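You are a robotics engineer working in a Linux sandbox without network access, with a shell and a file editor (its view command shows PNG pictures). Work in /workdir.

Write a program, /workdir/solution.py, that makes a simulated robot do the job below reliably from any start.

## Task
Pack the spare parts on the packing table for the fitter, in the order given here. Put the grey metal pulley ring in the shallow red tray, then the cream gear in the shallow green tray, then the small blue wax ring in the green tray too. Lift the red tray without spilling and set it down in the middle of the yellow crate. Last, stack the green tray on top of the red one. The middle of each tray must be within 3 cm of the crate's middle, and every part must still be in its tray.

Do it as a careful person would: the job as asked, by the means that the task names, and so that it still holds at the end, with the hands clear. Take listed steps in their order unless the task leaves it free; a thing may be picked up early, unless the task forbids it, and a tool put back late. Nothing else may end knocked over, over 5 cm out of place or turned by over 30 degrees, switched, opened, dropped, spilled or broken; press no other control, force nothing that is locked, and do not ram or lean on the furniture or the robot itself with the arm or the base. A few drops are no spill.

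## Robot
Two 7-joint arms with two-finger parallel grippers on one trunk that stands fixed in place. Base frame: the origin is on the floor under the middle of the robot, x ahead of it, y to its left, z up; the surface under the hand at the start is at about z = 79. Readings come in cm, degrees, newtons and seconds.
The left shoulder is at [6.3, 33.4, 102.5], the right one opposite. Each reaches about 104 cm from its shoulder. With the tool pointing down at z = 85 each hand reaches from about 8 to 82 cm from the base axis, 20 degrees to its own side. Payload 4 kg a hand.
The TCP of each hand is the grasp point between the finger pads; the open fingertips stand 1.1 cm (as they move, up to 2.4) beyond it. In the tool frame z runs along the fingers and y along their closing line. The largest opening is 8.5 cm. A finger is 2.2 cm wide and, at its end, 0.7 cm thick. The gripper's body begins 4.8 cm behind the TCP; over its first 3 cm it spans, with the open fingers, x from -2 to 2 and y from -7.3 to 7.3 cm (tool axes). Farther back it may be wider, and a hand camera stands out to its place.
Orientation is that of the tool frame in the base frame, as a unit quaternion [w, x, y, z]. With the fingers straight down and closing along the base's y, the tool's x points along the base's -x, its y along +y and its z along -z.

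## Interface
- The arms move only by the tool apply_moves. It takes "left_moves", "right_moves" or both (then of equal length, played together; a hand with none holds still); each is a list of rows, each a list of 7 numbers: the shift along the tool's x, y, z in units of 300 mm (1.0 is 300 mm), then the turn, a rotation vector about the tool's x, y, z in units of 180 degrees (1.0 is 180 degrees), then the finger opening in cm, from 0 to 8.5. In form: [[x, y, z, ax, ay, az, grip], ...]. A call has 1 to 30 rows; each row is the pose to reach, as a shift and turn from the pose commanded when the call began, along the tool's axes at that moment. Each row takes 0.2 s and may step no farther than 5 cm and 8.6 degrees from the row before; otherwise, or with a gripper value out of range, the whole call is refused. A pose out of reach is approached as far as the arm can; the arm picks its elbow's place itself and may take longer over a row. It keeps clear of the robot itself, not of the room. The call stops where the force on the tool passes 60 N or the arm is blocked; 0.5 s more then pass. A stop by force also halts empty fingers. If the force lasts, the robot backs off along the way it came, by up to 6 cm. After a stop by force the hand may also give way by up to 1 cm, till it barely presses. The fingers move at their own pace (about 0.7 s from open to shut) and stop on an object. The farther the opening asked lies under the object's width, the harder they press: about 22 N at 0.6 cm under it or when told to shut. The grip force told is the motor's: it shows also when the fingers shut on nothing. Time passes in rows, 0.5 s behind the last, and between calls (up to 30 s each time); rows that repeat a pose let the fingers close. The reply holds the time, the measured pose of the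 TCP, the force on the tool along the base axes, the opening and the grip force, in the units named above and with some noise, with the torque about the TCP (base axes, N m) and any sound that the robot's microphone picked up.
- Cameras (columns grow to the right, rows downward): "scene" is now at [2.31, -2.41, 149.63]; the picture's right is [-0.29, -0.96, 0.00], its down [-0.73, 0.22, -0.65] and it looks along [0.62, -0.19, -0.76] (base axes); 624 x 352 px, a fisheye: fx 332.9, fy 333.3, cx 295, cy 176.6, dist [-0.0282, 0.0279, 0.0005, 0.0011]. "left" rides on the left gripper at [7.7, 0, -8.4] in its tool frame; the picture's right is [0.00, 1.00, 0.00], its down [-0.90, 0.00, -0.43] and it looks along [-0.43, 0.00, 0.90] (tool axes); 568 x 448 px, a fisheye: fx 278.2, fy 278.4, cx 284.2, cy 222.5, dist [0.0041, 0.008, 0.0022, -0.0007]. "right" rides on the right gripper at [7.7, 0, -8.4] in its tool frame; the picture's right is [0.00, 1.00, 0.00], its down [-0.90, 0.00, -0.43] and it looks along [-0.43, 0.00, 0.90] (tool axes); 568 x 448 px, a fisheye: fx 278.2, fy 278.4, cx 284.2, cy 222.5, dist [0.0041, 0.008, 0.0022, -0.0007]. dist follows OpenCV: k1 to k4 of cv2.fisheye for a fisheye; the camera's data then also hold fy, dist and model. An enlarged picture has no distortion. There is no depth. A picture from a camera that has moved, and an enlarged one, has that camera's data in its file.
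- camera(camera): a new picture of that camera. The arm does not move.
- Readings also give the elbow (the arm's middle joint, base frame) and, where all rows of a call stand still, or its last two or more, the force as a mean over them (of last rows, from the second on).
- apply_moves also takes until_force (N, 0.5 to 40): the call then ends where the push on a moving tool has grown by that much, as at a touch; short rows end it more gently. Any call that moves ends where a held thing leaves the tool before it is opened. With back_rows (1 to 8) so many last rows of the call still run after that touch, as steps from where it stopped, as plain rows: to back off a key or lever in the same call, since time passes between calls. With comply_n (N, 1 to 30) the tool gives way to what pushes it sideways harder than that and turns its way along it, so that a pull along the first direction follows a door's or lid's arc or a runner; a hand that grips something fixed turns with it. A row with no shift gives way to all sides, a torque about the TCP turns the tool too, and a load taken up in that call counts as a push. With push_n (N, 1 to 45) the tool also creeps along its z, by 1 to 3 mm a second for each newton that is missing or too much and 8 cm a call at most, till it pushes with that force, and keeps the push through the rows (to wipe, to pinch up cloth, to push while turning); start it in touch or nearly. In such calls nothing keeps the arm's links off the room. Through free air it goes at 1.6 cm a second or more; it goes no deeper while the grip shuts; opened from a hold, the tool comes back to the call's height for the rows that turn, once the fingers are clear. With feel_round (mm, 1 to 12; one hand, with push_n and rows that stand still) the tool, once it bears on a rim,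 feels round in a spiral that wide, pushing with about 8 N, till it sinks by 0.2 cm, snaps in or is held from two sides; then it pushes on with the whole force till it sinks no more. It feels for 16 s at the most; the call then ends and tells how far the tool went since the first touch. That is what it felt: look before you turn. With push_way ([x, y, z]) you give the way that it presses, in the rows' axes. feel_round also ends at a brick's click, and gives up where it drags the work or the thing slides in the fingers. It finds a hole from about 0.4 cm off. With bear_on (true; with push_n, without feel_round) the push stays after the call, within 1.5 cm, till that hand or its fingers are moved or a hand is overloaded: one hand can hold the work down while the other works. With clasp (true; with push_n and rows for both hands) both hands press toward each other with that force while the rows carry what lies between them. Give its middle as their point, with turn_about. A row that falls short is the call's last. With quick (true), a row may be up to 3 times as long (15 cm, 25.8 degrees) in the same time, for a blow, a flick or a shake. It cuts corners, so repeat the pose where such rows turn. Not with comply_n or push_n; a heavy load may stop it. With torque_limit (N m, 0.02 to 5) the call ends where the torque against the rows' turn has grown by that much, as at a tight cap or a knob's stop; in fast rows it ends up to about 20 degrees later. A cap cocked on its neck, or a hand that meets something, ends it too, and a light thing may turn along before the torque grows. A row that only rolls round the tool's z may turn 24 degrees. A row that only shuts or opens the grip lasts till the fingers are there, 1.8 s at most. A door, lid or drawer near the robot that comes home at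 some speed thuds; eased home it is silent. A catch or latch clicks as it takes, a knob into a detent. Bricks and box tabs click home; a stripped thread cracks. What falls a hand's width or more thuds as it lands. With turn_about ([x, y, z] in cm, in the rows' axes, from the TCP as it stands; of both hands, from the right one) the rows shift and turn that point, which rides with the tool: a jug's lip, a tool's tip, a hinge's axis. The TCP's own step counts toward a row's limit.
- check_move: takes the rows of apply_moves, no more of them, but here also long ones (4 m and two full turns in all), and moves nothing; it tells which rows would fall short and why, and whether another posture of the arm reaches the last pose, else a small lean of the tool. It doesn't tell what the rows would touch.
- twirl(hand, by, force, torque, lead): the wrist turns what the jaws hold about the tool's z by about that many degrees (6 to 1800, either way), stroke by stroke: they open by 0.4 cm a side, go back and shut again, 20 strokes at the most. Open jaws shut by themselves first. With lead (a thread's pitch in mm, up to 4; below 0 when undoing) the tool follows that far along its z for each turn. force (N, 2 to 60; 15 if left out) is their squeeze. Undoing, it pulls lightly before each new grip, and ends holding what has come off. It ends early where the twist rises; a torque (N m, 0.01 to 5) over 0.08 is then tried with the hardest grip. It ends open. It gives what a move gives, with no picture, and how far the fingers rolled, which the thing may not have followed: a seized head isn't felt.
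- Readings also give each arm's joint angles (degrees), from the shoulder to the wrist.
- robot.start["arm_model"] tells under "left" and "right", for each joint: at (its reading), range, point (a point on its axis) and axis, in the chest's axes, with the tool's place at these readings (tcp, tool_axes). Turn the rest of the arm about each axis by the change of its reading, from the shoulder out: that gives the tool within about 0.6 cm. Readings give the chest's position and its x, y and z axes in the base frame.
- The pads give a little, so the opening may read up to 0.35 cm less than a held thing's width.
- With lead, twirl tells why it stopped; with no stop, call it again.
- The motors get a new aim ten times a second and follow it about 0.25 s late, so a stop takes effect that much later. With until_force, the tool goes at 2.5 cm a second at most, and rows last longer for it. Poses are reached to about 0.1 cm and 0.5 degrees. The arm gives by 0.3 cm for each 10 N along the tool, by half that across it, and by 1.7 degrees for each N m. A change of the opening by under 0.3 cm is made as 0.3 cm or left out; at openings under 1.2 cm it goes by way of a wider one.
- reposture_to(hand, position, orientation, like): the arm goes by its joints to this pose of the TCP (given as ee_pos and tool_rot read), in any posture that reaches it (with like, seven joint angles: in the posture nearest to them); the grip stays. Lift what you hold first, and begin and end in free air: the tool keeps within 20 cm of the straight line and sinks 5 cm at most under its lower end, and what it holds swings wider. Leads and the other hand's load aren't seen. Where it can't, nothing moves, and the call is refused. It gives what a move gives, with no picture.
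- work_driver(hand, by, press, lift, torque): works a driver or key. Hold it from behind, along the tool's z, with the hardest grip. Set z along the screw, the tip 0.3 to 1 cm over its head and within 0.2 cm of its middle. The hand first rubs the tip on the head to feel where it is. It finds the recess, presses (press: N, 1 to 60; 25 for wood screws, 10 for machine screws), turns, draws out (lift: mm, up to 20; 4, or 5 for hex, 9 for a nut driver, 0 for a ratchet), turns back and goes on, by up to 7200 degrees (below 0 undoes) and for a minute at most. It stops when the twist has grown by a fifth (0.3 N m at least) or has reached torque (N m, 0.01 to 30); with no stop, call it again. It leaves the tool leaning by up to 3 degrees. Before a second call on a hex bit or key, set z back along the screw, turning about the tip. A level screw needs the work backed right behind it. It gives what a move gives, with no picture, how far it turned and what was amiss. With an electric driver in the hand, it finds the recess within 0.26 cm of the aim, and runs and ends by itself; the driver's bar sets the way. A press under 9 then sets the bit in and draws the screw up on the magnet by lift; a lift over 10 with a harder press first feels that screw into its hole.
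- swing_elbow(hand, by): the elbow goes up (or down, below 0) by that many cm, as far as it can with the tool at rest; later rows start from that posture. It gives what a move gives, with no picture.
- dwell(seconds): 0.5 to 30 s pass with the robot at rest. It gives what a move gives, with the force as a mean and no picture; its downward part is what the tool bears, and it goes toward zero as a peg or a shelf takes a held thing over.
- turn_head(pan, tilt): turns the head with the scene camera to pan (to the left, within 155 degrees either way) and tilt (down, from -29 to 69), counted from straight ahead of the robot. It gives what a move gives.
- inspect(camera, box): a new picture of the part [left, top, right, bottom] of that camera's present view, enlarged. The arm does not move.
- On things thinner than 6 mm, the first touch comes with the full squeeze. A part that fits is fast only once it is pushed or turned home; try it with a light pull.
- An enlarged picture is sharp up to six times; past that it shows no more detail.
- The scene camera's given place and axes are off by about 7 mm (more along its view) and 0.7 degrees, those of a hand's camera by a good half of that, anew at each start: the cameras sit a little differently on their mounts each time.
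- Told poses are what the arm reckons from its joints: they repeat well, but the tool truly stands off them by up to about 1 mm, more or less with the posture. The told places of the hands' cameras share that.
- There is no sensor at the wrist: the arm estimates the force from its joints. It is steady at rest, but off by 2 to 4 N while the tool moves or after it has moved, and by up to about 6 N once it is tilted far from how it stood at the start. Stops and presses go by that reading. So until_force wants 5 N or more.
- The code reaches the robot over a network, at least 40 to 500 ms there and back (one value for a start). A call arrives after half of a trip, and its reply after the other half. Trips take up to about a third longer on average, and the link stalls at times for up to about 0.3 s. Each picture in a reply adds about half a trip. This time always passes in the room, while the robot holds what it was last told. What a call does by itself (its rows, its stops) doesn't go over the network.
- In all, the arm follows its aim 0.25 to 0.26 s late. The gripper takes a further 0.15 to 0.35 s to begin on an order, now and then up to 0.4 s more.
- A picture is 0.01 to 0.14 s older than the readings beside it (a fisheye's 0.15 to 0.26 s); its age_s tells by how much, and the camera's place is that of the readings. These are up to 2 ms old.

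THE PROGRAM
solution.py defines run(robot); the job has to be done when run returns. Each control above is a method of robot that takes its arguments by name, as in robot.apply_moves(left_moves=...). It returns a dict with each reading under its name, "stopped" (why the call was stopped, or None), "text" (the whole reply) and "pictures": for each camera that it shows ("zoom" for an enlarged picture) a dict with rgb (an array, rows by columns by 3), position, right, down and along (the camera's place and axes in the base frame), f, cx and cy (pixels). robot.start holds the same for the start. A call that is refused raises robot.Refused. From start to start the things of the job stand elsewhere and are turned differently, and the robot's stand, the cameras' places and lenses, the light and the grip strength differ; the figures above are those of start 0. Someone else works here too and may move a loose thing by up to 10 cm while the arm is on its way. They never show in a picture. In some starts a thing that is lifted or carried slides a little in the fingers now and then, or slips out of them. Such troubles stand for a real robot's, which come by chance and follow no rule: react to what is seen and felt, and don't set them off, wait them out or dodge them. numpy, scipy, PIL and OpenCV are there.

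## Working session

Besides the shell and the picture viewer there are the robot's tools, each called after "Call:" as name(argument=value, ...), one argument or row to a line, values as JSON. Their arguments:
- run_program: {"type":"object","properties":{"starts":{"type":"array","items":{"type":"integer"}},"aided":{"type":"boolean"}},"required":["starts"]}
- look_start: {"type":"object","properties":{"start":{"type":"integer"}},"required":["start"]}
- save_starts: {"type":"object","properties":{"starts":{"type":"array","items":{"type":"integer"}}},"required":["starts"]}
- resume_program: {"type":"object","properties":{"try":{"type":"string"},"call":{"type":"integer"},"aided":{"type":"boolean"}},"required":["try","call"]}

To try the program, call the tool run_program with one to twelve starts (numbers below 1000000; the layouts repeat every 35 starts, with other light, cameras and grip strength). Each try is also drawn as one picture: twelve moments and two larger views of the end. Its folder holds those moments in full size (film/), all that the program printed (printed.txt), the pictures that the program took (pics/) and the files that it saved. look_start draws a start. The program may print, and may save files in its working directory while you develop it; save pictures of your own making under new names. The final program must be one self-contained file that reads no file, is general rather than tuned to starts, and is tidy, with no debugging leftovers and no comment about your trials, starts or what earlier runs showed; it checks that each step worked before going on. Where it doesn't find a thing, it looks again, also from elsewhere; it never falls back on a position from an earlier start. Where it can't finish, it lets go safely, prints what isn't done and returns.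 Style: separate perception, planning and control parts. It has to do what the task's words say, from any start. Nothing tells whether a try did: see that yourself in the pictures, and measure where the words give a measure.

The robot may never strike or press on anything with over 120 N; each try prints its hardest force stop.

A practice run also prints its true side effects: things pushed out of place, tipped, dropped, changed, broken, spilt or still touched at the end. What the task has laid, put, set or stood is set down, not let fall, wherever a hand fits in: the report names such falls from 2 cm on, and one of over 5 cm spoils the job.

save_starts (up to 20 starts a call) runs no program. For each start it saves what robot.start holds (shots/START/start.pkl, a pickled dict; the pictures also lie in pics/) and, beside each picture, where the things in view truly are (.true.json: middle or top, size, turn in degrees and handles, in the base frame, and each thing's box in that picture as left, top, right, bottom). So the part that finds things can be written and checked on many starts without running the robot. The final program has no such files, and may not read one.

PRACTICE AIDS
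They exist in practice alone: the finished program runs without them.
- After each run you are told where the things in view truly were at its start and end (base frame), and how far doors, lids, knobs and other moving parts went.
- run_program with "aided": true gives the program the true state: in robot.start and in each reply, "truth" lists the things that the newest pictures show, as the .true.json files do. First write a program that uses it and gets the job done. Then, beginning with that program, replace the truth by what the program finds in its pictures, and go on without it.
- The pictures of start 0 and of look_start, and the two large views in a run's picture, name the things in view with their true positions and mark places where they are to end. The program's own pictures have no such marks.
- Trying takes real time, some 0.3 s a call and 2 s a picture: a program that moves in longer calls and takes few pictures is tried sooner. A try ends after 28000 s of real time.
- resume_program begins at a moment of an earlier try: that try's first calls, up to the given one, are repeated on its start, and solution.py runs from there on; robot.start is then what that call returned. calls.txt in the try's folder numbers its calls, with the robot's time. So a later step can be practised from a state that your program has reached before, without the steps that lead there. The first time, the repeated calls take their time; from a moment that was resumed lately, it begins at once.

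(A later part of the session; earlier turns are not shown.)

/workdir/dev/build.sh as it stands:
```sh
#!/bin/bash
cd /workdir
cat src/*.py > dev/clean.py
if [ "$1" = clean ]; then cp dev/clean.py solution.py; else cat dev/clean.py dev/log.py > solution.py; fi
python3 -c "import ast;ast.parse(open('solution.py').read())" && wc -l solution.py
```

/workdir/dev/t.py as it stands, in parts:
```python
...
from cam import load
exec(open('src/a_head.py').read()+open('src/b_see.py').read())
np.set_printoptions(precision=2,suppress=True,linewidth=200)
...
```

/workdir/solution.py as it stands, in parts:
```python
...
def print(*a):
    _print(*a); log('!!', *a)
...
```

```bash
cd /workdir; dev/build.sh clean; sed -n 1,480p solution.py
```

```text
1418 solution.py
"""Packs three spare parts into two trays and stacks the trays in the crate.

Lengths are in cm and angles in degrees, in the robot's base frame. The file has five parts:
the things of the job, perception, planning, control, and the job that ties them together.
"""
import contextlib
import itertools
from collections import Counter
from dataclasses import dataclass

import cv2
import numpy as np
from scipy.optimize import least_squares
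from scipy.spatial import cKDTree
from scipy.spatial.transform import Rotation

# ======================================================================================
# Geometry and the things of the job
# ======================================================================================

TABLE_Z = 79.0
TABLE_FRONT, ROBOT_FRONT = 28.0, 14.0          # the table surely begins by this x; the robot ends at that one
WORK_AREA = ((14.0, 122.0), (-100.0, 100.0))   # the x and y ranges in which things are sought
UP = np.array([0.0, 0.0, 1.0])
HANDS = ("left", "right")


def turn(vector):
    """The rotation matrix of a rotation vector."""
    return cv2.Rodrigues(np.radians(np.asarray(vector, float)))[0]


def turn_vector(matrix):
    return Rotation.from_matrix(matrix).as_rotvec(degrees=True)


def wrap(angle, period=360.0):
    return (angle + period / 2) % period - period / 2


def length(vectors):
    return np.linalg.norm(vectors, axis=-1)


def balls(points, radius):
    """Shapes are sets of balls, one a row: x, y, z and radius."""
    return np.column_stack([points, np.full(len(points), radius)])


class Pose:
    """A rigid placement: a position p and a rotation matrix R."""

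    def __init__(self, p=(0, 0, 0), R=np.eye(3)):
        self.p = np.asarray(p, float)
        self.R = np.asarray(R, float)

    @classmethod
    def level(cls, x, y, z, heading):
        return cls((x, y, z), turn((0, 0, heading)))

    def __matmul__(self, other):
        return Pose(self.place(other.p), self.R @ other.R)

    def inverse(self):
        return Pose(-self.p @ self.R, self.R.T)

    def place(self, points):
        return np.asarray(points) @ self.R.T + self.p

    def local(self, points):
        return (np.asarray(points) - self.p) @ self.R

    def nudged(self, change):
        """This pose after a shift and a turn (six numbers) along its own axes."""
        return self @ Pose(change[:3], turn(change[3:]))

    def raised(self, by):
        return Pose(self.p + by * UP, self.R)

    @property
    def heading(self):
        """The turn about the vertical, told by the pose's y axis."""
        return np.degrees(np.arctan2(-self.R[0, 1], self.R[1, 1]))

    @property
    def tilt(self):
        return np.degrees(np.arccos(min(1.0, abs(self.R[2, 2]))))


WALL, LIP, LIP_DEPTH = 0.4, 0.8, 0.8   # of trays and crate; the floor is as thick as the wall


@dataclass(frozen=True, eq=False)
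class Box:
    """An open box with a lip round its top. Its pose is the middle of its underside, x along it."""
    name: str
    half: tuple       # half the length and the width over the walls
    height: float
    colour: object    # tells its pixels from their red, green and blue, with the table as white

    @property
    def profile(self):
        """The corners of a wall's cross-section that can form the outline: (outward, up)."""
        return np.array([(LIP - 0.06, self.height - 0.06), (LIP - 0.06, self.height - LIP_DEPTH), (0, 0.05)])


@dataclass(frozen=True, eq=False)
class Part:
    """A round part that lies flat. Its place is the middle of its underside."""
    name: str
    radius: float
    height: float
    circles: tuple    # radii of the edges on its top
    face: tuple       # the radii between which its colour shows
    hole: float       # radius of its middle, which looks darker
    colour: tuple     # brightness, warmth and tint of the face, with the table as white
    sheen: float      # how much the warmth varies with what is mirrored in the face
    least: float      # the score that a match needs from close by
    spot: float       # how far from the middle of its tray it is laid


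RED = Box("red tray", (10.0, 7.0), 3.5, lambda r, g, b: (r > 0.2) & (np.maximum(g, b) < 0.29 * r))
GREEN = Box("green tray", (10.0, 7.0), 3.5, lambda r, g, b: (g > 0.15) & (r < 0.45 * g) & (b < 0.7 * g))
CRATE = Box("yellow crate", (20.0, 13.0), 10.0,
            lambda r, g, b: (r > 0.3) & (g > 0.55 * r) & (g < r) & (b < 0.35 * g))
BOXES = (CRATE, RED, GREEN)

PULLEY = Part("pulley ring", radius=4.0, height=2.0, circles=(4.0, 2.27), face=(2.6, 3.5), hole=2.0,
              colour=(0.70, -0.07, -0.01), sheen=0.12, least=0.44, spot=0.0)
GEAR = Part("gear", radius=3.15, height=2.2, circles=(0.8,), face=(1.1, 2.4), hole=0.6,
            colour=(0.82, 0.125, 0.035), sheen=0.08, least=0.56, spot=3.0)
WAX = Part("wax ring", radius=2.0, height=1.6, circles=(2.0, 0.6), face=(0.9, 1.6), hole=0.45,
           colour=(0.90, -0.37, 0.02), sheen=0.15, least=0.48, spot=3.9)
PARTS = (PULLEY, GEAR, WAX)

GOALS = {PULLEY: RED, GEAR: GREEN, WAX: GREEN, RED: CRATE, GREEN: RED}   # in the order of the job
CENTRE_TOLERANCE = 2.4   # for a tray's middle in the crate, less than allowed by what a camera may err


def seat(thing, box):
    """How high above a box's underside a thing rests: on its floor or, if too large, on its rim."""
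    return box.height if thing in BOXES and thing.half >= box.half else WALL


def has_moved(old, new):
    return length(new.p - old.p) > 1.5 or length(turn_vector(old.R.T @ new.R)) > 6


# ======================================================================================
# Perception
# ======================================================================================


def disc(radius):
    size = 2 * int(round(radius)) + 1
    return cv2.getStructuringElement(cv2.MORPH_ELLIPSE, (size, size))


def grown(mask, radius):
    return cv2.dilate(mask.astype(np.uint8), disc(radius)) > 0


def cleaned(mask, radius):
    """The mask without its specks and thin lines."""
    return cv2.morphologyEx(mask.astype(np.uint8), cv2.MORPH_OPEN, disc(radius)) > 0


def distance_to(mask):
    return cv2.distanceTransform((~mask).astype(np.uint8), cv2.DIST_L2, 5)


def at_the_edge(mask):
    """Those blobs of a mask that reach the picture's edge."""
    _, labels = cv2.connectedComponents(np.pad(mask, 1, constant_values=True).astype(np.uint8))
    return (labels == labels[0, 0])[1:-1, 1:-1]


def sample(image, pixels):
    """The image's values at a grid of pixel positions; zero outside it."""
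    return cv2.remap(image, pixels.astype(np.float32), None, cv2.INTER_LINEAR)


def plane_grid(area, z, step):
    """Points on a level plane; rows run along x and columns along y."""
    x, y = np.meshgrid(*(np.arange(low, high, step) for low, high in area), indexing="ij")
    return np.stack([x, y, np.full_like(x, z)], axis=-1)


def area_around(point, half):
    return [(point[0] - half, point[0] + half), (point[1] - half, point[1] + half)]


class Camera:
    """What is learnt about one camera: its colour cast and how it really sits on its mount."""

    def __init__(self, name):
        self.name = name
        self.cast = None
        self.mount = np.zeros(6)
        self.spread = np.repeat((0.7, 0.7) if name == "scene" else (0.4, 0.4), 3)
        self.calibrated = False


class View:
    """One picture, balanced so that the table is white, with its camera's geometry.

    The robot's limbs may hide anything in it, and the crate's rim may hide the trays; both are given as balls.
    """

    def __init__(self, camera, picture, limbs, rim):
        self.camera = camera
        self.told = Pose(picture["position"], Rotation.from_matrix(
            np.array([picture["right"], picture["down"], picture["along"]]).T).as_matrix())
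        self.focal = np.array([picture["f"], picture.get("fy", picture["f"])])
        self.centre = np.array([picture["cx"], picture["cy"]])
        self.angles = np.linspace(0, 1.5, 600)
        if "dist" in picture:
            self.radii = self.angles * np.polyval([*picture["dist"][::-1], 1], self.angles ** 2)
        else:
            self.radii = np.tan(self.angles)
        raw = np.asarray(picture["rgb"], np.float32)
        self.size = np.array(raw.shape[1::-1])
        on_limbs = self._cover(limbs)
        self.rgb = self._balance(raw, on_limbs)
        smooth = cv2.GaussianBlur(self.rgb, (0, 0), 0.8)
        self.brightness = smooth.max(axis=2)
        self.saturation = 1 - smooth.min(axis=2) / (self.brightness + 1e-3)
        self.hidden = on_limbs | at_the_edge(cleaned(self.brightness < 0.2, 4))   # the black fingers and corners
        self.patches = {box: self._patch(box, box.colour(*np.moveaxis(smooth, 2, 0))) for box in BOXES}
        self._in_front = {CRATE: [self.patches[RED], self.patches[GREEN]],
                          RED: [self.patches[GREEN], self._cover(rim)], GREEN: [self._cover(rim)]}
        self._outlines = {}

    @property
    def pose(self):
        return self.told.nudged(self.camera.mount)

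    def project(self, points):
        local = self.pose.local(points)
        off_axis = length(local[..., :2]) + 1e-9
        radius = np.interp(np.arctan2(off_axis, local[..., 2]), self.angles, self.radii)
        return self.centre + self.focal * local[..., :2] * (radius / off_axis)[..., None]

    def rays(self, pixels):
        """Unit directions, in the camera's axes, of the rays through these pixels."""
        flat = (pixels - self.centre) / self.focal
        radius = length(flat) + 1e-9
        angle = np.interp(radius, self.radii, self.angles)
        return np.concatenate([flat * (np.sin(angle) / radius)[..., None], np.cos(angle)[..., None]], axis=-1)

    def on_plane(self, pixels, z):
        pose = self.pose
        rays = self.rays(pixels) @ pose.R.T
        return pose.p + rays * ((z - pose.p[2]) / np.minimum(rays[..., 2], -1e-3))[..., None]

    def lookup(self, mask, pixels):
        """A mask's values at pixel positions; False outside the picture."""
        index = np.round(pixels).astype(int)
        inside = np.all((index >= 0) & (index < self.size), axis=-1)
        index = np.clip(index, 0, self.size - 1)
        return inside & mask[index[..., 1], index[..., 0]]

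    def _cover(self, shape):
        """The pixels that a set of balls (x, y, z, radius) covers."""
        mask = np.zeros(self.size[::-1], np.uint8)
        local = self.pose.local(shape[:, :3])
        for ball, pixel, ahead, distance in zip(shape, self.project(shape[:, :3]), local[:, 2], length(local)):
            if ahead > 0 and distance > 1.5 * ball[3]:
                radius = 1.1 * self.focal[0] * np.arcsin(ball[3] / distance)
                cv2.circle(mask, tuple(int(v) for v in pixel), int(radius), 1, -1)
        return mask > 0

    def _balance(self, raw, on_limbs):
        """Takes out the camera's colour cast, which stays, and its exposure, which varies."""
        pixels = self.project(plane_grid(((26, 100), (-65, 65)), TABLE_Z, 1.0)).reshape(-1, 2)
        columns, rows = np.round(pixels[self.lookup(~on_limbs, pixels)]).astype(int).T
        colours = raw[rows, columns] if len(rows) > 200 else raw[::8, ::8].reshape(-1, 3)
        if self.camera.cast is None:
            pale = colours[(colours.min(axis=1) > 0.68 * colours.max(axis=1)) & (colours.min(axis=1) > 70)]
            if (pale.max(axis=1) < 245).sum() > 100:
                pale = pale[pale.max(axis=1) < 245]
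            white = np.median(pale, axis=0) if len(pale) else np.ones(3)
            self.camera.cast = (white / white.mean()).astype(np.float32)
        levels = (colours / self.camera.cast).max(axis=1)
        white = np.percentile(levels[levels >= 0.3 * levels.max()], 70)
        return raw / self.camera.cast / np.float32(white)

    def outline(self, box):
        """Rays, in the camera's axes, to the border of the patch that has the box's colour."""
        if box not in self._outlines:
            border = self._border(self.patches[box], np.any([self.hidden, *self._in_front[box]], axis=0))
            self._outlines[box] = self.rays(border[self._outermost(self.patches[box], border)])
        return self._outlines[box]

    def _outermost(self, patch, border):
        """Which points of a border lie near the patch's hull, and so not round a label or a thing in front."""
        if not len(border):
            return np.zeros(0, bool)
        pixels = np.argwhere(patch & grown(~patch, 1))[:, ::-1]
        hull = cv2.convexHull(self.on_plane(pixels, TABLE_Z)[:, :2].astype(np.float32))
        return np.array([cv2.pointPolygonTest(hull, point, True) < 1.5
                         for point in self.on_plane(border, TABLE_Z)[:, :2].tolist()])

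    def _patch(self, box, mask):
        """The largest blob of the box's colour over the table, with the blobs that lie close by."""
        _, labels, stats, middles = cv2.connectedComponentsWithStats(cleaned(mask, 1).astype(np.uint8))
        places = self.on_plane(middles, TABLE_Z + box.height / 2)[:, :2]
        low, high = np.array(WORK_AREA).T
        areas = stats[:, cv2.CC_STAT_AREA] * np.all((places > low) & (places < high), axis=1)
        areas[0] = 0
        near = length(places - places[areas.argmax()]) < 1.8 * box.half[0]
        return (near & (areas > max(60, 0.03 * areas.max())))[labels]

    def _border(self, patch, hidden):
        """Points on a patch's outer border, to a fraction of a pixel, where nothing hides it."""
        contours, _ = cv2.findContours(patch.astype(np.uint8), cv2.RETR_EXTERNAL, cv2.CHAIN_APPROX_NONE)
        if not contours:
            return np.zeros((0, 2))
        points = np.concatenate(contours)[:, 0]
        points = points[::max(1, len(points) // 300)]
        soft = cv2.GaussianBlur(cv2.drawContours(np.zeros(patch.shape, np.float32), contours, -1, 1, -1), (0, 0), 2)
        normals = -np.stack([cv2.Sobel(soft, -1, 1, 0), cv2.Sobel(soft, -1, 0, 1)], -1)[points[:, 1], points[:, 0]]
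        normals /= length(normals)[:, None] + 1e-9
        steps = np.arange(-1.5, 4.1, 0.25)
        tracks = points[:, None] + steps[:, None] * normals[:, None]
        colours = sample(self.rgb, tracks)
        contrast = colours[:, 0] - colours[:, -1]
        share = np.einsum("nsc,nc->ns", colours - colours[:, -1:], contrast) / (length(contrast)[:, None] ** 2 + 1e-6)
        crossing = steps[0] + 0.25 * (np.clip((share - 0.5) * 4 + 0.5, 0, 1).sum(axis=1) - 0.5)
        clear = self.lookup(~grown(hidden, 2), tracks).all(axis=1) & (length(contrast) > 0.3)
        return (points + crossing[:, None] * normals)[clear]


# ---- trays and crate: their outline is fitted to the border of their colour ----

SIDES = np.array([(1, 0), (-1, 0), (0, 1), (0, -1)])


def side_gaps(box, pose, eye, rays):
    """How far each ray passes outside each of the box's four sides, and the angle that 1 cm spans there."""
    origin, rays = pose.local(eye.p), rays @ (eye.R.T @ pose.R)
    fall = np.minimum(rays[:, 2], -1e-3)
    outward, heights = box.profile.T
    ranges = (heights[:, None] - origin[2]) / fall
    across = rays[:, :2] @ SIDES.T
    gaps = SIDES @ origin[:2] + ranges[..., None] * across - np.repeat(box.half, 2) - outward[:, None, None]
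    return gaps.min(axis=0), -fall[:, None] / np.hypot(fall[:, None], across) / ranges[0][:, None]


def outline_errors(box, pose, view, eye=None):
    """How many pixels each border point lies outside the box's outline, and by which side it lies."""
    gaps, scale = side_gaps(box, pose, eye or view.pose, view.outline(box))
    errors = gaps * scale * view.focal[0]
    return errors.max(axis=1), errors.argmax(axis=1)


def softened(errors, scale):
    """Errors whose squares grow ever more slowly beyond the scale, so that stray points count little."""
    return np.sign(errors) * scale * np.sqrt(np.log1p((errors / scale) ** 2))


def solve(residuals, count, steps):
    """Least squares from zero, first lenient toward large errors and then strict."""
    values = np.zeros(count)
    for scale in (4.0, 0.8):
        values = least_squares(residuals, values, args=(scale,), method="lm", max_nfev=steps * (count + 1)).x
    return values


def fit_box(box, pose, views, spread, pivot=None):
    """The pose that fits the views best; spread tells how freely it may shift and turn about the pivot."""
    spread = np.asarray(spread, float)
    free = spread > 0
    pivot = pivot or pose
    offset = pivot.inverse() @ pose

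    def changed(values):
        change = np.zeros(6)
        change[free] = values * spread[free]
        return pivot.nudged(change) @ offset

    def residuals(values, scale):
        errors = [softened(outline_errors(box, changed(values), view)[0], scale) for view in views]
        return np.concatenate([*errors, 2 * values])

    return changed(solve(residuals, free.sum(), 25))


def guess_box(box, view, z):
    """Two rough level poses, crosswise to each other, with the box pushed up against the border of its colour."""
    eye, guesses = view.pose, []
    for heading in range(0, 180, 3):
        frame = Pose.level(0, 0, z, heading)
        gaps, _ = side_gaps(box, frame, eye, view.outline(box))
        reach = np.percentile(gaps, 97, axis=0)
        for x, y in itertools.product(*((high, -low, (high - low) / 2) for high, low in reach.reshape(2, 2))):
            errors = (gaps - SIDES @ (x, y)).max(axis=1)
            guesses.append((np.exp(-(errors / 0.8) ** 2).sum() - 2 * (errors > 1.5).sum(), heading, x, y))
    best = max(guesses)
    other = max(guess for guess in guesses if abs(wrap(guess[1] - best[1], 180)) > 45)
    return [Pose.level(0, 0, z, heading) @ Pose((x, y, 0)) for _, heading, x, y in (best, other)]


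class Sighting:
    """How well a box's pose agrees with one view."""

    def __init__(self, box, pose, view):
        self.box, self.pose, self.view = box, pose, view
        self.range = length(pose.p - view.pose.p)
        errors, sides = outline_errors(box, pose, view)
        tolerance = 1.5 if view.camera.calibrated else 2.5
        on_edge = np.abs(errors) < tolerance
        self.score = on_edge.mean() - 2 * (errors > 2 * tolerance).mean()
        rays = view.outline(box) @ view.pose.R.T
        drop = (pose.p[2] + box.height - view.pose.p[2]) / np.minimum(rays[:, 2], -1e-3)
        rim = pose.local(view.pose.p + rays * drop[:, None])
        self.seen = np.array([len(np.unique(np.round(rim[on_edge & (sides == side), 1 - side // 2])))
                              for side in range(4)])   # cm of each side that lie on the border

    @property
    def fits(self):
        return self.score > 0.45 and self.seen.sum() >= 10

    @property
    def pinned(self):
        """An end and a flank are seen, so that the box cannot slide either way."""
        return self.fits and min(self.seen[:2].max(), self.seen[2:].max()) >= self.box.half[0] / 2

    @property
    def certain(self):
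        """Enough is seen to tell the box's length from its width, too."""
        return self.pinned and ((self.seen >= 5).sum() >= 3 or self.seen.max() > 2 * self.box.half[1] + 4)


def sight_box(box, view, floor, expected=None):
    """Finds a box; floor tells its height at a place. A part of it will do where it was expected."""
    if len(view.outline(box)) < 30:
        return None
    rise = 0 if view.camera.calibrated else 1

    def standing(pose, shift, twist):
        level = Pose.level(*pose.p[:2], floor(pose.p), pose.heading)
        return Sighting(box, fit_box(box, level, [view], (shift, shift, rise, 0, 0, twist)), view)

    guesses = guess_box(box, view, floor(guess_box(box, view, TABLE_Z)[0].p))
    best = max((standing(guess, 10, 30) for guess in guesses), key=lambda sighting: sighting.score)
    trusted = best.certain and abs(best.pose.p[2] - floor(best.pose.p)) < 4
    if expected is not None:
        followed = standing(expected, 1, 3)
        if followed.pinned and followed.score > best.score - 0.1 and length(followed.pose.p - expected.p) < 3:
            best, trusted = followed, True
    if box is not CRATE and view.camera.calibrated and best.score < 0.8:
        leaning = max((Sighting(box, fit_box(box, guess, [view], (5, 5, 3, 15, 15, 15)), view) for guess in guesses),
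                      key=lambda sighting: sighting.score)
        if leaning.certain and leaning.seen.min() >= 5 and leaning.score > max(0.8, best.score + 0.15):
            best, trusted = leaning, True
    return best if trusted else None


def sight_hold(box, tool, hold, views):
    """The tool's pose in the frame of a tray that it holds; the tray may have slid and tipped in the fingers."""
    views = [view for view in views if len(view.outline(box)) >= 30]
    if not views:
        return hold
    side = np.sign(hold.inverse().p[1])
    starts = [tool.nudged((0, 0, 0, side * tipped, 0, 0)) @ hold.inverse() for tipped in (0, -15, 15, 35)]
    fits = [fit_box(box, start, views, (2.0, 0.15, 1.5, 5.0, 10.0, 1.5), tool) for start in starts]
    return max(fits, key=lambda pose: sum(Sighting(box, pose, view).score for view in views)).inverse() @ tool


def adjust(sightings):
    """The cameras' mounts and the boxes' poses by which the sightings agree best, and each sighting's error."""
    cameras = list({s.view.camera: None for s in sightings})
    poses = {s.box: Pose.level(*s.pose.p[:2], TABLE_Z, s.pose.heading)
             for s in sorted(sightings, key=lambda s: s.score * s.seen.sum())}
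    split = 6 * len(cameras)

    def explain(values):
        mounts = {camera: change * camera.spread for camera, change in zip(cameras, values[:split].reshape(-1, 6))}
        boxes = {box: poses[box].nudged((x, y, 0, 0, 0, angle))
```

```bash
cd /workdir; sed -n 480,860p solution.py
```

```text
        boxes = {box: poses[box].nudged((x, y, 0, 0, 0, angle))
                 for box, (x, y, angle) in zip(poses, values[split:].reshape(-1, 3))}
        errors = [outline_errors(s.box, boxes[s.box], s.view, s.view.told.nudged(mounts[s.view.camera]))[0]
                  for s in sightings]
        return mounts, boxes, errors

    def residuals(values, scale):
        return np.concatenate([softened(np.concatenate(explain(values)[2]), scale), 4 * values[:split]])

    mounts, boxes, errors = explain(solve(residuals, split + 3 * len(poses), 12))
    return mounts, boxes, [np.median(np.abs(error)) for error in errors]


def calibrate(sightings):
    """Sets the cameras' mounts from those sightings that agree; returns the boxes' poses, or None if too few do."""
    sightings = list(sightings)
    while True:
        tray_views = Counter(s.view.camera.name for s in sightings if s.box is not CRATE)
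        if min(tray_views[hand] for hand in HANDS) < 2 or not tray_views["scene"]:
            return None
        mounts, poses, errors = adjust(sightings)
        if max(errors) < 1.0:
            break
        del sightings[np.argmax(errors)]
    for camera, mount in mounts.items():
        camera.mount, camera.calibrated = mount, True
    return poses


# ---- the parts: round edges of known size about a face of known colour ----

def part_scores(part, view, grid, step):
    """For each point of a grid at the height of the part's top: how much it looks like the part's middle."""
    pixels = view.project(grid)
    image = sample(view.rgb, pixels)
    visible = view.lookup(~view.hidden, pixels).astype(np.float32)
    reach = np.arange(-int(part.radius / step) - 3, int(part.radius / step) + 4) * step
    x, y = np.meshgrid(reach, reach, indexing="ij")
    radius, angle = np.hypot(x, y), np.arctan2(y, x)

    def mean(values, weights, phase=1):
        return cv2.filter2D(values, -1, (weights * phase / weights.sum()).astype(np.float32))

    blur = max(step, 0.18 if part is GEAR else 0.07)
    smooth = cv2.GaussianBlur(image, (0, 0), 0.8 * blur / step)
    along_x, along_y = (slope * (blur / step) for slope in np.gradient(smooth, axis=(0, 1)))
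    usable = cv2.erode(visible, disc(2 * blur / step))
    weight = usable / ((along_x ** 2 + along_y ** 2).sum(axis=2) + 0.03 ** 2)
    even, odd = (along_x ** 2 - along_y ** 2).sum(axis=2) * weight, 2 * (along_x * along_y).sum(axis=2) * weight
    rings = [np.exp(-0.5 * ((radius - circle) / blur) ** 2) for circle in part.circles]
    roundness = sum(mean(even, ring, np.cos(2 * angle)) + mean(odd, ring, np.sin(2 * angle)) for ring in rings)

    on_face = (radius > part.face[0]) & (radius < part.face[1])
    red, green, blue = np.moveaxis(mean(image, on_face), 2, 0)
    level = (red + green + blue) / 3 + 1e-3
    colour = np.stack([level, (red - blue) / level, (green - (red + blue) / 2) / level], axis=-1)
    likeness = np.exp(-0.5 * length((colour - part.colour) / (0.25, part.sheen, 0.12)) ** 2)
    hollow = np.clip((1 - mean(image.mean(axis=2), radius < part.hole) / level) / 0.25, 0, 1)
    return np.maximum(roundness, 0) / len(rings) * likeness * hollow * (mean(visible, on_face) > 0.7)


def best_match(part, view, area, floor_z, step):
    """The likeliest place of the part within an area, on a floor at floor_z, and its score."""
    margin = part.radius + 3 * step
    grid = plane_grid([(low - margin, high + margin) for low, high in area], floor_z + part.height, step)
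    inner = (slice(int(margin / step), -int(margin / step)),) * 2
    scores, grid = part_scores(part, view, grid, step)[inner], grid[inner]
    index = np.unravel_index(scores.argmax(), scores.shape)
    return grid[index] - part.height * UP, float(scores[index])



# ---- what is known about the table ----

def rim_gap(box, pose, points):
    """How far points lie outside the middle line of a box's rim, seen from above; negative inside."""
    over = np.abs(pose.local(points)[..., :2]) - box.half - (LIP - WALL) / 2
    return length(np.maximum(over, 0)) + np.minimum(over.max(axis=-1), 0)


def aligned(pose, like):
    """A box looks the same after half a turn; this is the one of its two poses that is nearer to like."""
    return pose.nudged((0, 0, 0, 0, 0, 180 * round(wrap(like.heading - pose.heading) / 180)))


class World:
    """The poses of the job's things, and the space that other objects take up."""

    def __init__(self):
        self.poses = {}
        self._cells = np.array([plane_grid(WORK_AREA, TABLE_Z + z, 2.0) for z in range(1, 12, 2)])   # in layers
        self._coloured = np.zeros(self._cells.shape[:3], bool)
        self._empty = np.zeros(self._cells.shape[:3], bool)
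        self._clutter = None

    def boxes_under(self, thing, point):
        """The boxes that would bear the thing at this point."""
        lower = BOXES if thing in PARTS else BOXES[:BOXES.index(thing)]
        return [box for box in lower if box in self.poses and rim_gap(box, self.poses[box], point) < 0]

    def floor(self, thing, point):
        """The height at which the thing would rest at this point."""
        return max([TABLE_Z] + [self.poses[box].p[2] + seat(thing, box) for box in self.boxes_under(thing, point)])

    def rests_in(self, thing, box):
        return (thing in self.poses and box in self.boxes_under(thing, self.poses[thing].p)
                and self.poses[thing].p[2] > self.poses[box].p[2] + WALL / 2)

    def contents(self, thing):
        return [other for other in self.poses if self.rests_in(other, thing)]

    def rim(self):
        """Balls (x, y, z, radius) along the crate's rim."""
        if CRATE not in self.poses:
            return np.zeros((0, 4))
        x, y = np.add(CRATE.half, (LIP - WALL) / 2)
        corners = [(*corner, CRATE.height) for corner in ((x, y), (-x, y), (-x, -y), (x, -y), (x, y))]
        points = np.concatenate([np.linspace(a, b, 50) for a, b in zip(corners, corners[1:])])
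        return balls(self.poses[CRATE].place(points), 0.9)

    def update(self, thing, pose):
        """Notes a thing's pose. What rests in it goes along if it has really moved."""
        old, moved = self.poses.get(thing), {}
        if old is not None and thing in BOXES:
            pose = aligned(pose, old)
            if has_moved(old, pose):
                moved = {other: pose @ old.inverse() @ self.poses[other] for other in self.contents(thing)}
        for other, new in {thing: pose, **moved}.items():
            self.poses[other] = new if other in BOXES else Pose(new.p)

    def spot(self, thing, view):
        """Seeks a thing in a view and notes where it is; tells whether it was seen."""
        if thing in BOXES:
            sighting = self.sight(thing, view)
            pose = sighting and sighting.pose
        else:
            pose = self._sight_part(thing, view)
        if pose is not None:
            self.update(thing, pose)
        return pose is not None

    def notice_moves(self, view, boxes):
        """Notes those of these boxes that a view shows to have moved."""
        for box in boxes:
            sighting = box in self.poses and self.sight(box, view)
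            if sighting and sighting.certain and has_moved(self.poses[box], aligned(sighting.pose, self.poses[box])):
                self.update(box, sighting.pose)

    def sight(self, box, view):
        sighting = sight_box(box, view, lambda point: self.floor(box, point), self.poses.get(box))
        return sighting if sighting and (view.camera.name == "scene" or sighting.range < 55) else None

    def _sight_part(self, part, view):
        """The head's camera gives a hint only. For a hand's camera, a weak match will do where it was expected."""
        if view.camera.name == "scene":
            place, score = best_match(part, view, WORK_AREA, TABLE_Z, 0.3)
            return Pose((*place[:2], self.floor(part, place))) if score > 0.3 else None
        eye, expected = view.pose.p, self.poses.get(part)
        matches = [best_match(part, view, area_around(eye, min(32, 1.4 * (eye[2] - z))), z, 0.2)
                   for z in {TABLE_Z, expected.p[2] if expected else TABLE_Z}]
        options = [(max(matches, key=lambda match: match[1])[0], 3.0, part.least)]
        if expected:
            options.append((expected.p, 1.0, 0.6 * part.least))
        for near, span, least in options:
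            z = self.floor(part, near)
            place, score = best_match(part, view, area_around(near, span), z, 0.2)
            if score > least:
                return Pose(best_match(part, view, area_around(place, 0.5), z, 0.05)[0])
        return None

    def carve(self, view):
        """Other objects show by their strong colours; where bare table shows, the space before it is empty."""
        boxes = grown(np.any(list(view.patches.values()), axis=0), 3)
        coloured = cleaned((view.saturation > 0.58) & (view.brightness > 0.3) & ~boxes & ~view.hidden, 2)
        bare = (view.saturation < 0.2) & (view.brightness > 0.5) & ~view.hidden
        centimetre = view.focal[0] / (view.pose.p[2] - TABLE_Z)
        depth = distance_to(distance_to(coloured) > 5.5 * centimetre) / centimetre - 5.5   # bridges pale labels
        pixels = view.project(self._cells)
        over_table = view.on_plane(pixels, TABLE_Z)[..., 0] > TABLE_FRONT
        self._coloured |= view.lookup(depth > 0, pixels) & over_table
        self._empty |= view.lookup(bare & (depth < -1), pixels)
        self._clutter = None

    @property
    def clutter(self):
        if self._clutter is None:
            taken = self._coloured & ~self._empty
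            taken[2:] = np.logical_and.accumulate(taken[2:])   # what is high up rests on something
            for box in BOXES:
                if box in self.poses:
                    taken &= rim_gap(box, self.poses[box], self._cells) > 2
            self._clutter = cKDTree(self._cells[taken])
        return self._clutter

    def clearance(self, points, moving=None):
        """The distance from each point to the nearest obstacle, but for the thing that is being moved."""
        gaps = [points[..., 0] - ROBOT_FRONT, self.clutter.query(points, distance_upper_bound=12)[0] - 1]
        exempt = [moving, *self.contents(moving)]
        for thing, pose in self.poses.items():
            if thing in exempt:
                continue
            if thing in BOXES:
                aside = np.abs(rim_gap(thing, pose, points)) - (LIP + WALL) / 2
            else:
                aside = length(points[..., :2] - pose.p[:2]) - thing.radius
            gaps.append(np.hypot(np.maximum(aside, 0), np.maximum(pose.local(points)[..., 2] - thing.height, 0)))
        return np.min(gaps, axis=0)

    def is_placed(self, thing):
        if not self.rests_in(thing, GOALS[thing]):
            return False
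        if thing in PARTS:
            return True
        pose = self.poses[thing]
        return (length((pose.p - self.poses[CRATE].p)[:2]) < CENTRE_TOLERANCE and pose.tilt < 3
                and abs(pose.p[2] - self.floor(thing, pose.p)) < 0.7)


# ======================================================================================
# Planning
# ======================================================================================

SIDE = {"left": 1, "right": -1}
WRIST_TO_TCP = 30.95
REACH = (25.0, 72.0)   # the wrist's least and greatest distance from the shoulder
ROLL_LIMIT = 145.0
WIDE_OPEN = 8.5
HOVER = 5.0            # the last look before a grasp is taken this far above it
MARGIN = 2.5           # kept from all obstacles on the way
SAG = 4.0              # a held tray that hangs by up to this angle is levelled by leaning the hand
DROOP = 14.0           # how far the free end of a tray may sink if it tips in the fingers


@dataclass(frozen=True)
class Pace:
    """The longest shift and turn of one row, and the rows taken to get up to them."""
    shift: float
    turn: float
    ramp: int


BRISK, STEADY, GENTLE = Pace(4.2, 8.0, 2), Pace(3.2, 7.0, 2), Pace(2.6, 5.5, 3)
SLOW, CREEP = Pace(1.0, 2.0, 2), Pace(0.5, 2.0, 1)


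def shoulder(hand):
    return np.array([6.0, 33.0 * SIDE[hand], 102.5])


def to_wrist(hand, tool):
    """The vector from the shoulder to the wrist."""
    return tool.p - WRIST_TO_TCP * tool.R[:, 2] - shoulder(hand)


def bearing(vector):
    return np.degrees(np.arctan2(vector[1], vector[0]))


def roll(hand, tool):
    """About how far the arm's last joint stands from its middle, counted like a heading."""
    return wrap(tool.heading - bearing(to_wrist(hand, tool)) - 180)


def tool_pose(point, heading, tilt=0.0):
    """Fingers down. The camera is opposite the heading, and a tilt swings the fingers toward it."""
    return Pose(point, turn((0, 0, heading)) @ turn((0, tilt, 0)) @ np.diag([-1.0, 1.0, -1.0]))


def within_reach(hand, tool):
    """The tool's pose, shifted toward or away from the shoulder if the arm needs that."""
    wrist = to_wrist(hand, tool)
    radius = length(wrist[:2])
    near, far = (np.sqrt(max(limit ** 2 - wrist[2] ** 2, 20.0 ** 2)) for limit in REACH)
    return Pose(tool.p + np.append(wrist[:2], 0) * (np.clip(radius, near, far) / radius - 1), tool.R)


def parking_pose(hand):
    return tool_pose((28.0, 52.0 * SIDE[hand], 106.0), 180 + 45 * SIDE[hand])


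def viewpoint(hand, point, height=19.0, twist=0.0):
    """A tool pose from which the hand's camera looks down on a point."""
    out = point - shoulder(hand)
    tilt = np.clip(1.4 * (length(out[:2]) - 60), 0, 35) if twist == 0 else 0.0
    return within_reach(hand, tool_pose(point, bearing(out) + 180 + twist, tilt).nudged((-2, 0, -height, 0, 0, 0)))


def viewpoints_around(hand, point):
    """Views of one point from different heights and sides, with the wrist rolled differently."""
    stations = ((70, (0, -5, 0), 21), (0, (4, 2, 0), 28), (-70, (-3, 4, 0), 21))
    return [viewpoint(hand, point + np.multiply(shift, (1, SIDE[hand], 1)), height, twist * SIDE[hand])
            for twist, shift, height in stations]


def lookouts(start):
    """Points that between them let the hands' cameras cover the table, the nearest first."""
    points = [np.array([x, y, TABLE_Z]) for x in (34, 58, 80) for y in (-52, -18, 18, 52)]
    return sorted(points, key=lambda point: length(point - start))


def fingertip(opening):
    """How far the fingertips stand beyond the TCP."""
    return np.interp(opening, (1.25, 4.0, 6.0, 8.5), (2.42, 2.24, 1.89, 1.10))


def hand_shape(opening):
    """Balls (x, y, z, radius) that fill the gripper and its camera, in the tool frame."""
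    tip, pad = fingertip(opening), opening / 2
    finger = [(x, pad + 0.35, tip - back, 0.45) for x in (-0.7, 0.7) for back in (0.4, 1.5, 2.6)]
    finger += [(0, pad + 0.8, tip - 3.9, 1.1), (0, 2.2 + 0.8 * pad, tip - 5.8, 1.7), (0, 4.6 + 0.25 * pad, -7.5, 1.9)]
    body = [(0, 0, -6.8, 2.2), (0, 0, -11, 4.6), (0, 0, -16, 4.8), (0, 0, -22, 5.0)]
    camera = [(x, y, -9.5, 2.1) for x in (6.3, 8.7) for y in (-2.5, 0, 2.5)]
    return np.array([(x, y * side, z, r) for x, y, z, r in finger for side in (-1, 1)] + body + camera)


def load_shape(thing, hold):
    """Balls that cover the underside of a held thing, in the tool frame."""
    half = thing.half if thing in BOXES else (thing.radius - 0.8,) * 2
    x, y = np.meshgrid(*(np.linspace(-h, h, int(h / 1.4) + 2) for h in half))
    return balls(hold.local(np.column_stack([x.ravel(), y.ravel(), np.full(x.size, 0.8)])), 0.8)


def clearances(world, tools, shape, moving=None):
    """For each tool pose: how far the shape stays from the obstacles."""
    points = np.array([tool.place(shape[:, :3]) for tool in tools])
    return (world.clearance(points, moving) - shape[:, 3]).min(axis=1)


def leg(hand, start, goal, pace, start_roll=None):
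    """Poses, one a row, that swing the wrist round the shoulder. The wrist rolls the way that has room."""
    ends = [to_wrist(hand, start), to_wrist(hand, goal)]
    swing = wrap(bearing(ends[1]) - bearing(ends[0]))
    spin = wrap(goal.heading - start.heading)
    if start_roll is not None:
        spin += 360 * round((roll(hand, goal) - start_roll + swing - spin) / 360)
    leans = [turn((0, 0, -pose.heading)) @ pose.R for pose in (start, goal)]
    lean = turn_vector(leans[0].T @ leans[1])
    unswung = turn((0, 0, -swing)) @ ends[1]

    def at(share):
        R = turn((0, 0, start.heading + share * spin)) @ leans[0] @ turn(share * lean)
        wrist = turn((0, 0, share * swing)) @ (ends[0] + share * (unswung - ends[0]))
        return Pose(shoulder(hand) + wrist + WRIST_TO_TCP * R[:, 2], R)

    speed = 10 * length(np.diff([at(share).p for share in np.linspace(0, 1, 11)], axis=0)).max()
    rows = int(max(speed / pace.shift, np.hypot(spin, length(lean)) / pace.turn)) + 1
    return [at(share) for share in np.cumsum(np.convolve(np.ones(rows), np.ones(pace.ramp))) / (rows * pace.ramp)]


def route(world, hand, start, start_roll, goal, shape, pace, moving=None):
    """Up, across and down again, no higher than the obstacles ask for."""
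    for z in np.arange(max(start.p[2], goal.p[2]), max(start.p[2], goal.p[2], TABLE_Z + 32) + 0.5):
        up, over = (within_reach(hand, pose.raised(z - pose.p[2])) for pose in (start, goal))
        across = leg(hand, up, over, pace, start_roll)
        if clearances(world, [up, *across], shape, moving).min() >= MARGIN:
            break
    rise = leg(hand, start, up, pace) if length(up.p - start.p) > 0.3 else []
    descent = leg(hand, over, goal, pace) if length(goal.p - over.p) > 0.01 else []
    return rise + rise[-1:] + across + across[-1:] * bool(descent) + descent


@dataclass
class Grasp:
    """How a hand takes and holds a thing."""
    hand: str
    thing: object
    hold: Pose       # the tool in the thing's frame
    opening: float   # before the fingers close and after they let go
    width: float     # of what is between them

    @property
    def shape(self):
        return np.concatenate([hand_shape(self.width), load_shape(self.thing, self.hold)])

    @property
    def pace(self):
        return STEADY if self.thing in PARTS else GENTLE

    @property
    def settled(self):
        """The hold once the thing stands. A tray that has tipped in the fingers is pushed back as it lands."""
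```

```bash
cd /workdir; sed -n 860,1145p solution.py
```

```text
        """The hold once the thing stands. A tray that has tipped in the fingers is pushed back as it lands."""
        if self.thing in PARTS:
            return self.hold
        tipped = np.degrees(np.arctan(-self.hold.R[2, 1] / self.hold.R[2, 2]))
        lip = Pose((0, 0, (self.thing.height - LIP_DEPTH / 2 - self.hold.p[2]) / self.hold.R[2, 2]))
        return (self.hold @ lip).nudged((0, 0, 0, tipped - np.clip(tipped, -SAG, SAG), 0, 0)) @ lip.inverse()

    def landing(self, pose):
        """The tool's poses as the thing's far edge first touches its place, and as the thing stands at that pose."""
        last = pose @ self.settled
        edge = np.append(-self.settled.p[:2], 0)
        return Pose(last.p + pose.place(edge) - last.place(self.hold.local(edge)), last.R), last


def stretches(world, grasp, path):
    """Cuts a tray's path into short pieces, and into single rows where it would catch on something if it tipped."""
    drooping = load_shape(grasp.thing, grasp.hold) + (0, 0, DROOP, 0)
    piece = []
    for pose, room in zip(path, clearances(world, path, drooping, grasp.thing)):
        piece.append(pose)
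        if room < MARGIN or len(piece) == 8:
            yield piece
            piece = []
    if piece:
        yield piece


def symmetries(thing):
    """Turns about the vertical that leave a thing looking the same."""
    return [Pose.level(0, 0, 0, angle) for angle in range(0, 360, 15 if thing in PARTS else 180)]


def holds(thing):
    """The ways to take a thing, but for its symmetries, as (cost, hold, opening, width)."""
    if thing in PARTS:
        width = 2 * thing.radius
        for tilt, play in itertools.product((0, 10, 20, 30, 40, -10, -20, -30), (2.2, 1.2)):
            height = 0.3 + 0.9 * np.cos(np.radians(tilt)) + 1.1 * abs(np.sin(np.radians(tilt)))
            hold = tool_pose((0, 0, height), 0, tilt).nudged((0, 0, 0.9 - fingertip(width), 0, 0, 0))
            yield (tilt / (20 if tilt > 0 else 14)) ** 2 + 2.2 - play, hold, min(WIDE_OPEN, width + play), width
    else:
        out = (LIP - WALL) / 2
        walls = ((0, (thing.half[0] + out, 0), 90), (3, (0, thing.half[1] + out), 0))
        for (cost, place, heading), flip, tilt in itertools.product(walls, (0, 180), (0, 15, -15)):
            yield cost + abs(tilt) / 5, tool_pose((*place, thing.height - 0.2), heading + flip, tilt), 3.0, WALL + LIP


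def rests(world, thing):
    """The places for a thing in its goal, but for its symmetries, as (cost, pose in the goal's frame)."""
    goal = GOALS[thing]
    z = seat(thing, goal)
    if thing in BOXES:
        aside = [(3, Pose((0, side * 1.4, z))) for side in (-1, 1) if goal is CRATE]
        return [(0, Pose((0, 0, z))), *aside]
    x, y = np.array(goal.half) - WALL - thing.radius - 1.3
    places = [(0, Pose((side * thing.spot, 0, z))) for side in (-1, 1)]
    places += [(4, Pose((*corner, z))) for corner in itertools.product((-x, x), (-y, y))]
    others = [other for other in world.contents(goal) if other in PARTS and other is not thing]

    def is_free(rest):
        point = world.poses[goal].place(rest.p)
        return all(length(point - world.poses[other].p) > thing.radius + other.radius + 0.7 for other in others)

    return [(cost, rest) for cost, rest in places if is_free(rest)]


def headroom(world, thing, pose):
    """How far a thing must rise from this pose to be clear of the rims round it."""
    rims = [world.poses[box].p[2] + box.height for box in world.boxes_under(thing, pose.p)]
    return max([HOVER] + [rim + MARGIN + 1 - pose.p[2] for rim in rims])


def strain(hand, tool, lift):
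    """How awkward a tool pose and the rise from it are for the arm; infinite if it cannot do them."""
    wrist = to_wrist(hand, tool)
    low, high, rolled = length(wrist), length(wrist + lift * UP), abs(roll(hand, tool))
    across = -SIDE[hand] * bearing(wrist)
    if low < REACH[0] or high > REACH[1] or rolled > ROLL_LIMIT or across > 85:
        return np.inf
    excess = np.maximum(0, [(31 - low) / 3, (high - 67) / 3, (across - 35) / 15])
    return (excess ** 2).sum() + (rolled / 110) ** 4


def pose_costs(world, hand, thing, tools, opening, lift):
    """For each tool pose: the arm's strain plus the hand's lack of room; infinite where it would touch something."""
    costs = np.array([strain(hand, tool, lift) for tool in tools])
    usable = np.flatnonzero(np.isfinite(costs))
    if len(usable):
        room = clearances(world, [tools[i] for i in usable], hand_shape(opening), thing)
        costs[usable] += np.where(room > 0.1, 1.5 * np.maximum(0, 3 - room) ** 2, np.inf)
    return costs


def placings(world, hand, thing, hold, opening):
    """All poses for a held thing in its goal's frame, with their costs and the wrist's rolls there."""
    goal = world.poses[GOALS[thing]]
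    options = [(cost, rest @ symmetry) for cost, rest in rests(world, thing) for symmetry in symmetries(thing)]
    if not options:
        return [None], np.array([np.inf]), np.zeros(1)
    extra, poses = zip(*options)
    tools = [goal @ pose @ hold for pose in poses]
    costs = pose_costs(world, hand, thing, tools, opening, headroom(world, thing, goal @ poses[0])) + extra
    return poses, costs, np.array([roll(hand, tool) for tool in tools])


def resemblance(tool, other):
    """One for equal tool poses, fading to zero as they differ."""
    return np.exp(-(length(tool.p - other.p) / 4) ** 2 - (wrap(tool.heading - other.heading, 180) / 30) ** 2)


def plan_grasp(world, thing, failed):
    """The best grasp with which the thing can be both taken and put down, unlike those that have failed."""
    pose = world.poses[thing]
    lift = headroom(world, thing, pose) if thing in PARTS else CRATE.height + MARGIN
    best = (np.inf, None)
    for hand, (cost, hold, opening, width) in itertools.product(HANDS, holds(thing)):
        if cost >= best[0]:
            continue
        options = [symmetry @ hold for symmetry in symmetries(thing)]
        tools = [pose @ option for option in options]
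        costs = cost + pose_costs(world, hand, thing, tools, opening, lift)
        costs += [6 * sum(resemblance(tool, other) for other in failed) for tool in tools]
        if costs.min() >= best[0]:
            continue
        _, place_costs, place_rolls = placings(world, hand, thing, hold, opening)
        rolls = np.array([roll(hand, tool) for tool in tools])
        costs += (place_costs + np.abs(place_rolls - rolls[:, None]) / 150).min(axis=1) + np.abs(rolls) / 200
        if costs.min() < best[0]:
            best = costs.min(), Grasp(hand, thing, options[costs.argmin()], opening, width)
    return best[1]


def plan_rest(world, grasp, present_roll):
    """The best pose for the held thing in its goal's frame."""
    poses, costs, rolls = placings(world, grasp.hand, grasp.thing, grasp.settled, grasp.opening)
    costs = costs + np.abs(rolls - present_roll) / 150
    return poses[costs.argmin()] if np.isfinite(costs.min()) else None


# ======================================================================================
# Control
# ======================================================================================

TOUCH_FORCE = 7.0
HEAD_POSE = {"pan": 0.0, "tilt": 54.0}
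PARKED_JOINTS = [-41.0, -2.0, 0.0, 106.0, 0.0, 76.0, -4.0]   # either arm at its parking pose, elbow up


class Setback(Exception):
    """A step has gone wrong in a way that another try may mend."""


class Snag(Setback):
    """The hand has met an obstacle or the arm its limits, so the next try had better use another grasp."""


class Body:
    """The robot's arms, fingers and cameras."""

    def __init__(self, robot):
        self.robot = robot
        self.readings = robot.start
        self.openings = dict.fromkeys(HANDS, WIDE_OPEN)
        self.cameras = {name: Camera(name) for name in ("scene", *HANDS)}

    def tool(self, hand):
        w, *axis = self.readings[hand + "_tool_rot"]
        return Pose(self.readings[hand + "_ee_pos"], Rotation.from_quat([*axis, w]).as_matrix())

    def roll(self, hand):
        return -SIDE[hand] * self.readings[hand + "_joint angles"][6]

    def twist(self, hand):
        """How far the upper arm has wound up, as it does by and by when the arm picks its own postures."""
        return abs(self.readings[hand + "_joint angles"][2])

    def unwind(self, hand):
        """Gives a parked arm its plain posture back."""
        try:
            self.readings = self.robot.reposture_to(hand=hand, position=self.readings[hand + "_ee_pos"],
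                                                    orientation=self.readings[hand + "_tool_rot"], like=PARKED_JOINTS)
        except self.robot.Refused as refusal:
            print(f"the {hand} arm keeps its posture: {refusal}")

    def width(self, hand):
        return self.readings[hand + "_grip_width"]

    def face_table(self):
        self.robot.turn_head(**HEAD_POSE)

    def picture(self, camera):
        return self.robot.camera(camera=camera)["pictures"][camera]

    def limbs(self, camera):
        """Balls that fill those parts of the arms which this camera may see."""
        points = []
        for hand in HANDS:
            joints = [shoulder(hand) - 14 * UP, shoulder(hand), np.array(self.readings[hand + "_elbow"])]
            if hand != camera:
                joints += list(self.tool(hand).place([(0, 0, -WRIST_TO_TCP), (0, 0, -6)]))
            points += [point for a, b in zip(joints, joints[1:]) for point in np.linspace(a, b, 12)]
        return balls(points, 6.5)

    def set_fingers(self, hand, opening):
        self.openings[hand] = opening
        self._play(hand, [self.tool(hand)])

    def squeeze(self, hand):
        """Shuts the fingers, or gives them time to shut; returns the width of what is between them."""
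        self.set_fingers(hand, 0.0)
        return self.width(hand)

    def move(self, hand, path):
        """Follows a path through free air to its end."""
        if not self._play(hand, path + path[-1:]):
            reason = self.readings["stopped"]
            raise Setback("it slipped out of the fingers") if "left the tool" in reason else Snag(reason)
        miss = path[-1].inverse() @ self.tool(hand)
        if length(miss.p) > 2 or length(turn_vector(miss.R)) > 5:
            raise Snag(f"the {hand} arm fell short of a pose")

    def feel_down(self, hand, goal):
        """Creeps down to the goal or till it touches something; returns how far above the goal it ended."""
        start = self.tool(hand)
        over = goal.raised(start.p[2] - goal.p[2] - 0.5)
        self._play(hand, leg(hand, start, over, CREEP) + leg(hand, over, goal, CREEP), until_force=TOUCH_FORCE)
        return self.tool(hand).p[2] - goal.p[2]

    def _play(self, hand, path, **options):
        """Sends a path as rows, in as few calls as may be; tells whether it ran to its end."""
        origin = self.tool(hand)
        while path:
            steps = [origin.inverse() @ pose for pose in path[:30]]
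            steps = list(itertools.takewhile(lambda step: length(turn_vector(step.R)) < 170, steps))
            rows = [np.r_[step.p / 30, turn_vector(step.R) / 180, self.openings[hand]].tolist() for step in steps]
            try:
                self.readings = self.robot.apply_moves(**{hand + "_moves": rows}, **options)
            except self.robot.Refused as refusal:
                raise Setback(f"a move was refused: {refusal}") from refusal
            if self.readings["stopped"]:
                return False
            origin, path = path[len(rows) - 1], path[len(rows):]
        return True


# ======================================================================================
# The job
# ======================================================================================

MAX_TRIES = 8
PEEK = 4.5   # a held tray is kept this far aside while the camera looks past it


class Impasse(Exception):
    """The job cannot be finished."""


class Tipped(Setback):
    """A tray has turned in the fingers, and its path no longer fits."""


class Job:
    """Ties looking, planning and moving together, and mends what goes wrong."""

    def __init__(self, robot):
        self.body = Body(robot)
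        self.world = World()
        self.held = None     # the grasp on the thing in the fingers
        self.missed = None   # where a thing was seen from above, but then not from close by
        self.done = set()

    # ---- getting about ----

    def travel(self, hand, goal):
        """Moves one hand, with the other one parked out of its way."""
        self.park(HANDS[1 - HANDS.index(hand)])
        self._go(hand, goal)

    def park(self, hand):
        if has_moved(self.body.tool(hand), parking_pose(hand)):
            self._go(hand, parking_pose(hand))
        if self.body.twist(hand) > 25:
            self.body.unwind(hand)

    def _go(self, hand, goal):
        start, grasp = (self.world, hand, self.body.tool(hand), self.body.roll(hand)), self.held
```

```bash
cd /workdir; python3 - <<'E'
import re
p='src/b_see.py'; s=open(p).read(); open(p,'w').write(s.rstrip('\n')+'\n')
p='src/e_control.py'; s=open(p).read()
s=s.replace('print(f"the {hand} arm keeps its posture: {refusal}")','print(f"The {hand} arm keeps its posture: {refusal}")'); open(p,'w').write(s)
E
dev/build.sh clean; python3 - <<'E'
import re
s=open('/workdir/solution.py').read()
print('triple blanks',len(re.findall(r'\n\n\n\n',s)), 'truth' in s, 'open(' in s, 'pickle' in s)
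E
grep -n -i -E "start [0-9]|trial|earlier run|debug|todo" solution.py
```

```text
1417 solution.py
triple blanks 0 False False False
```

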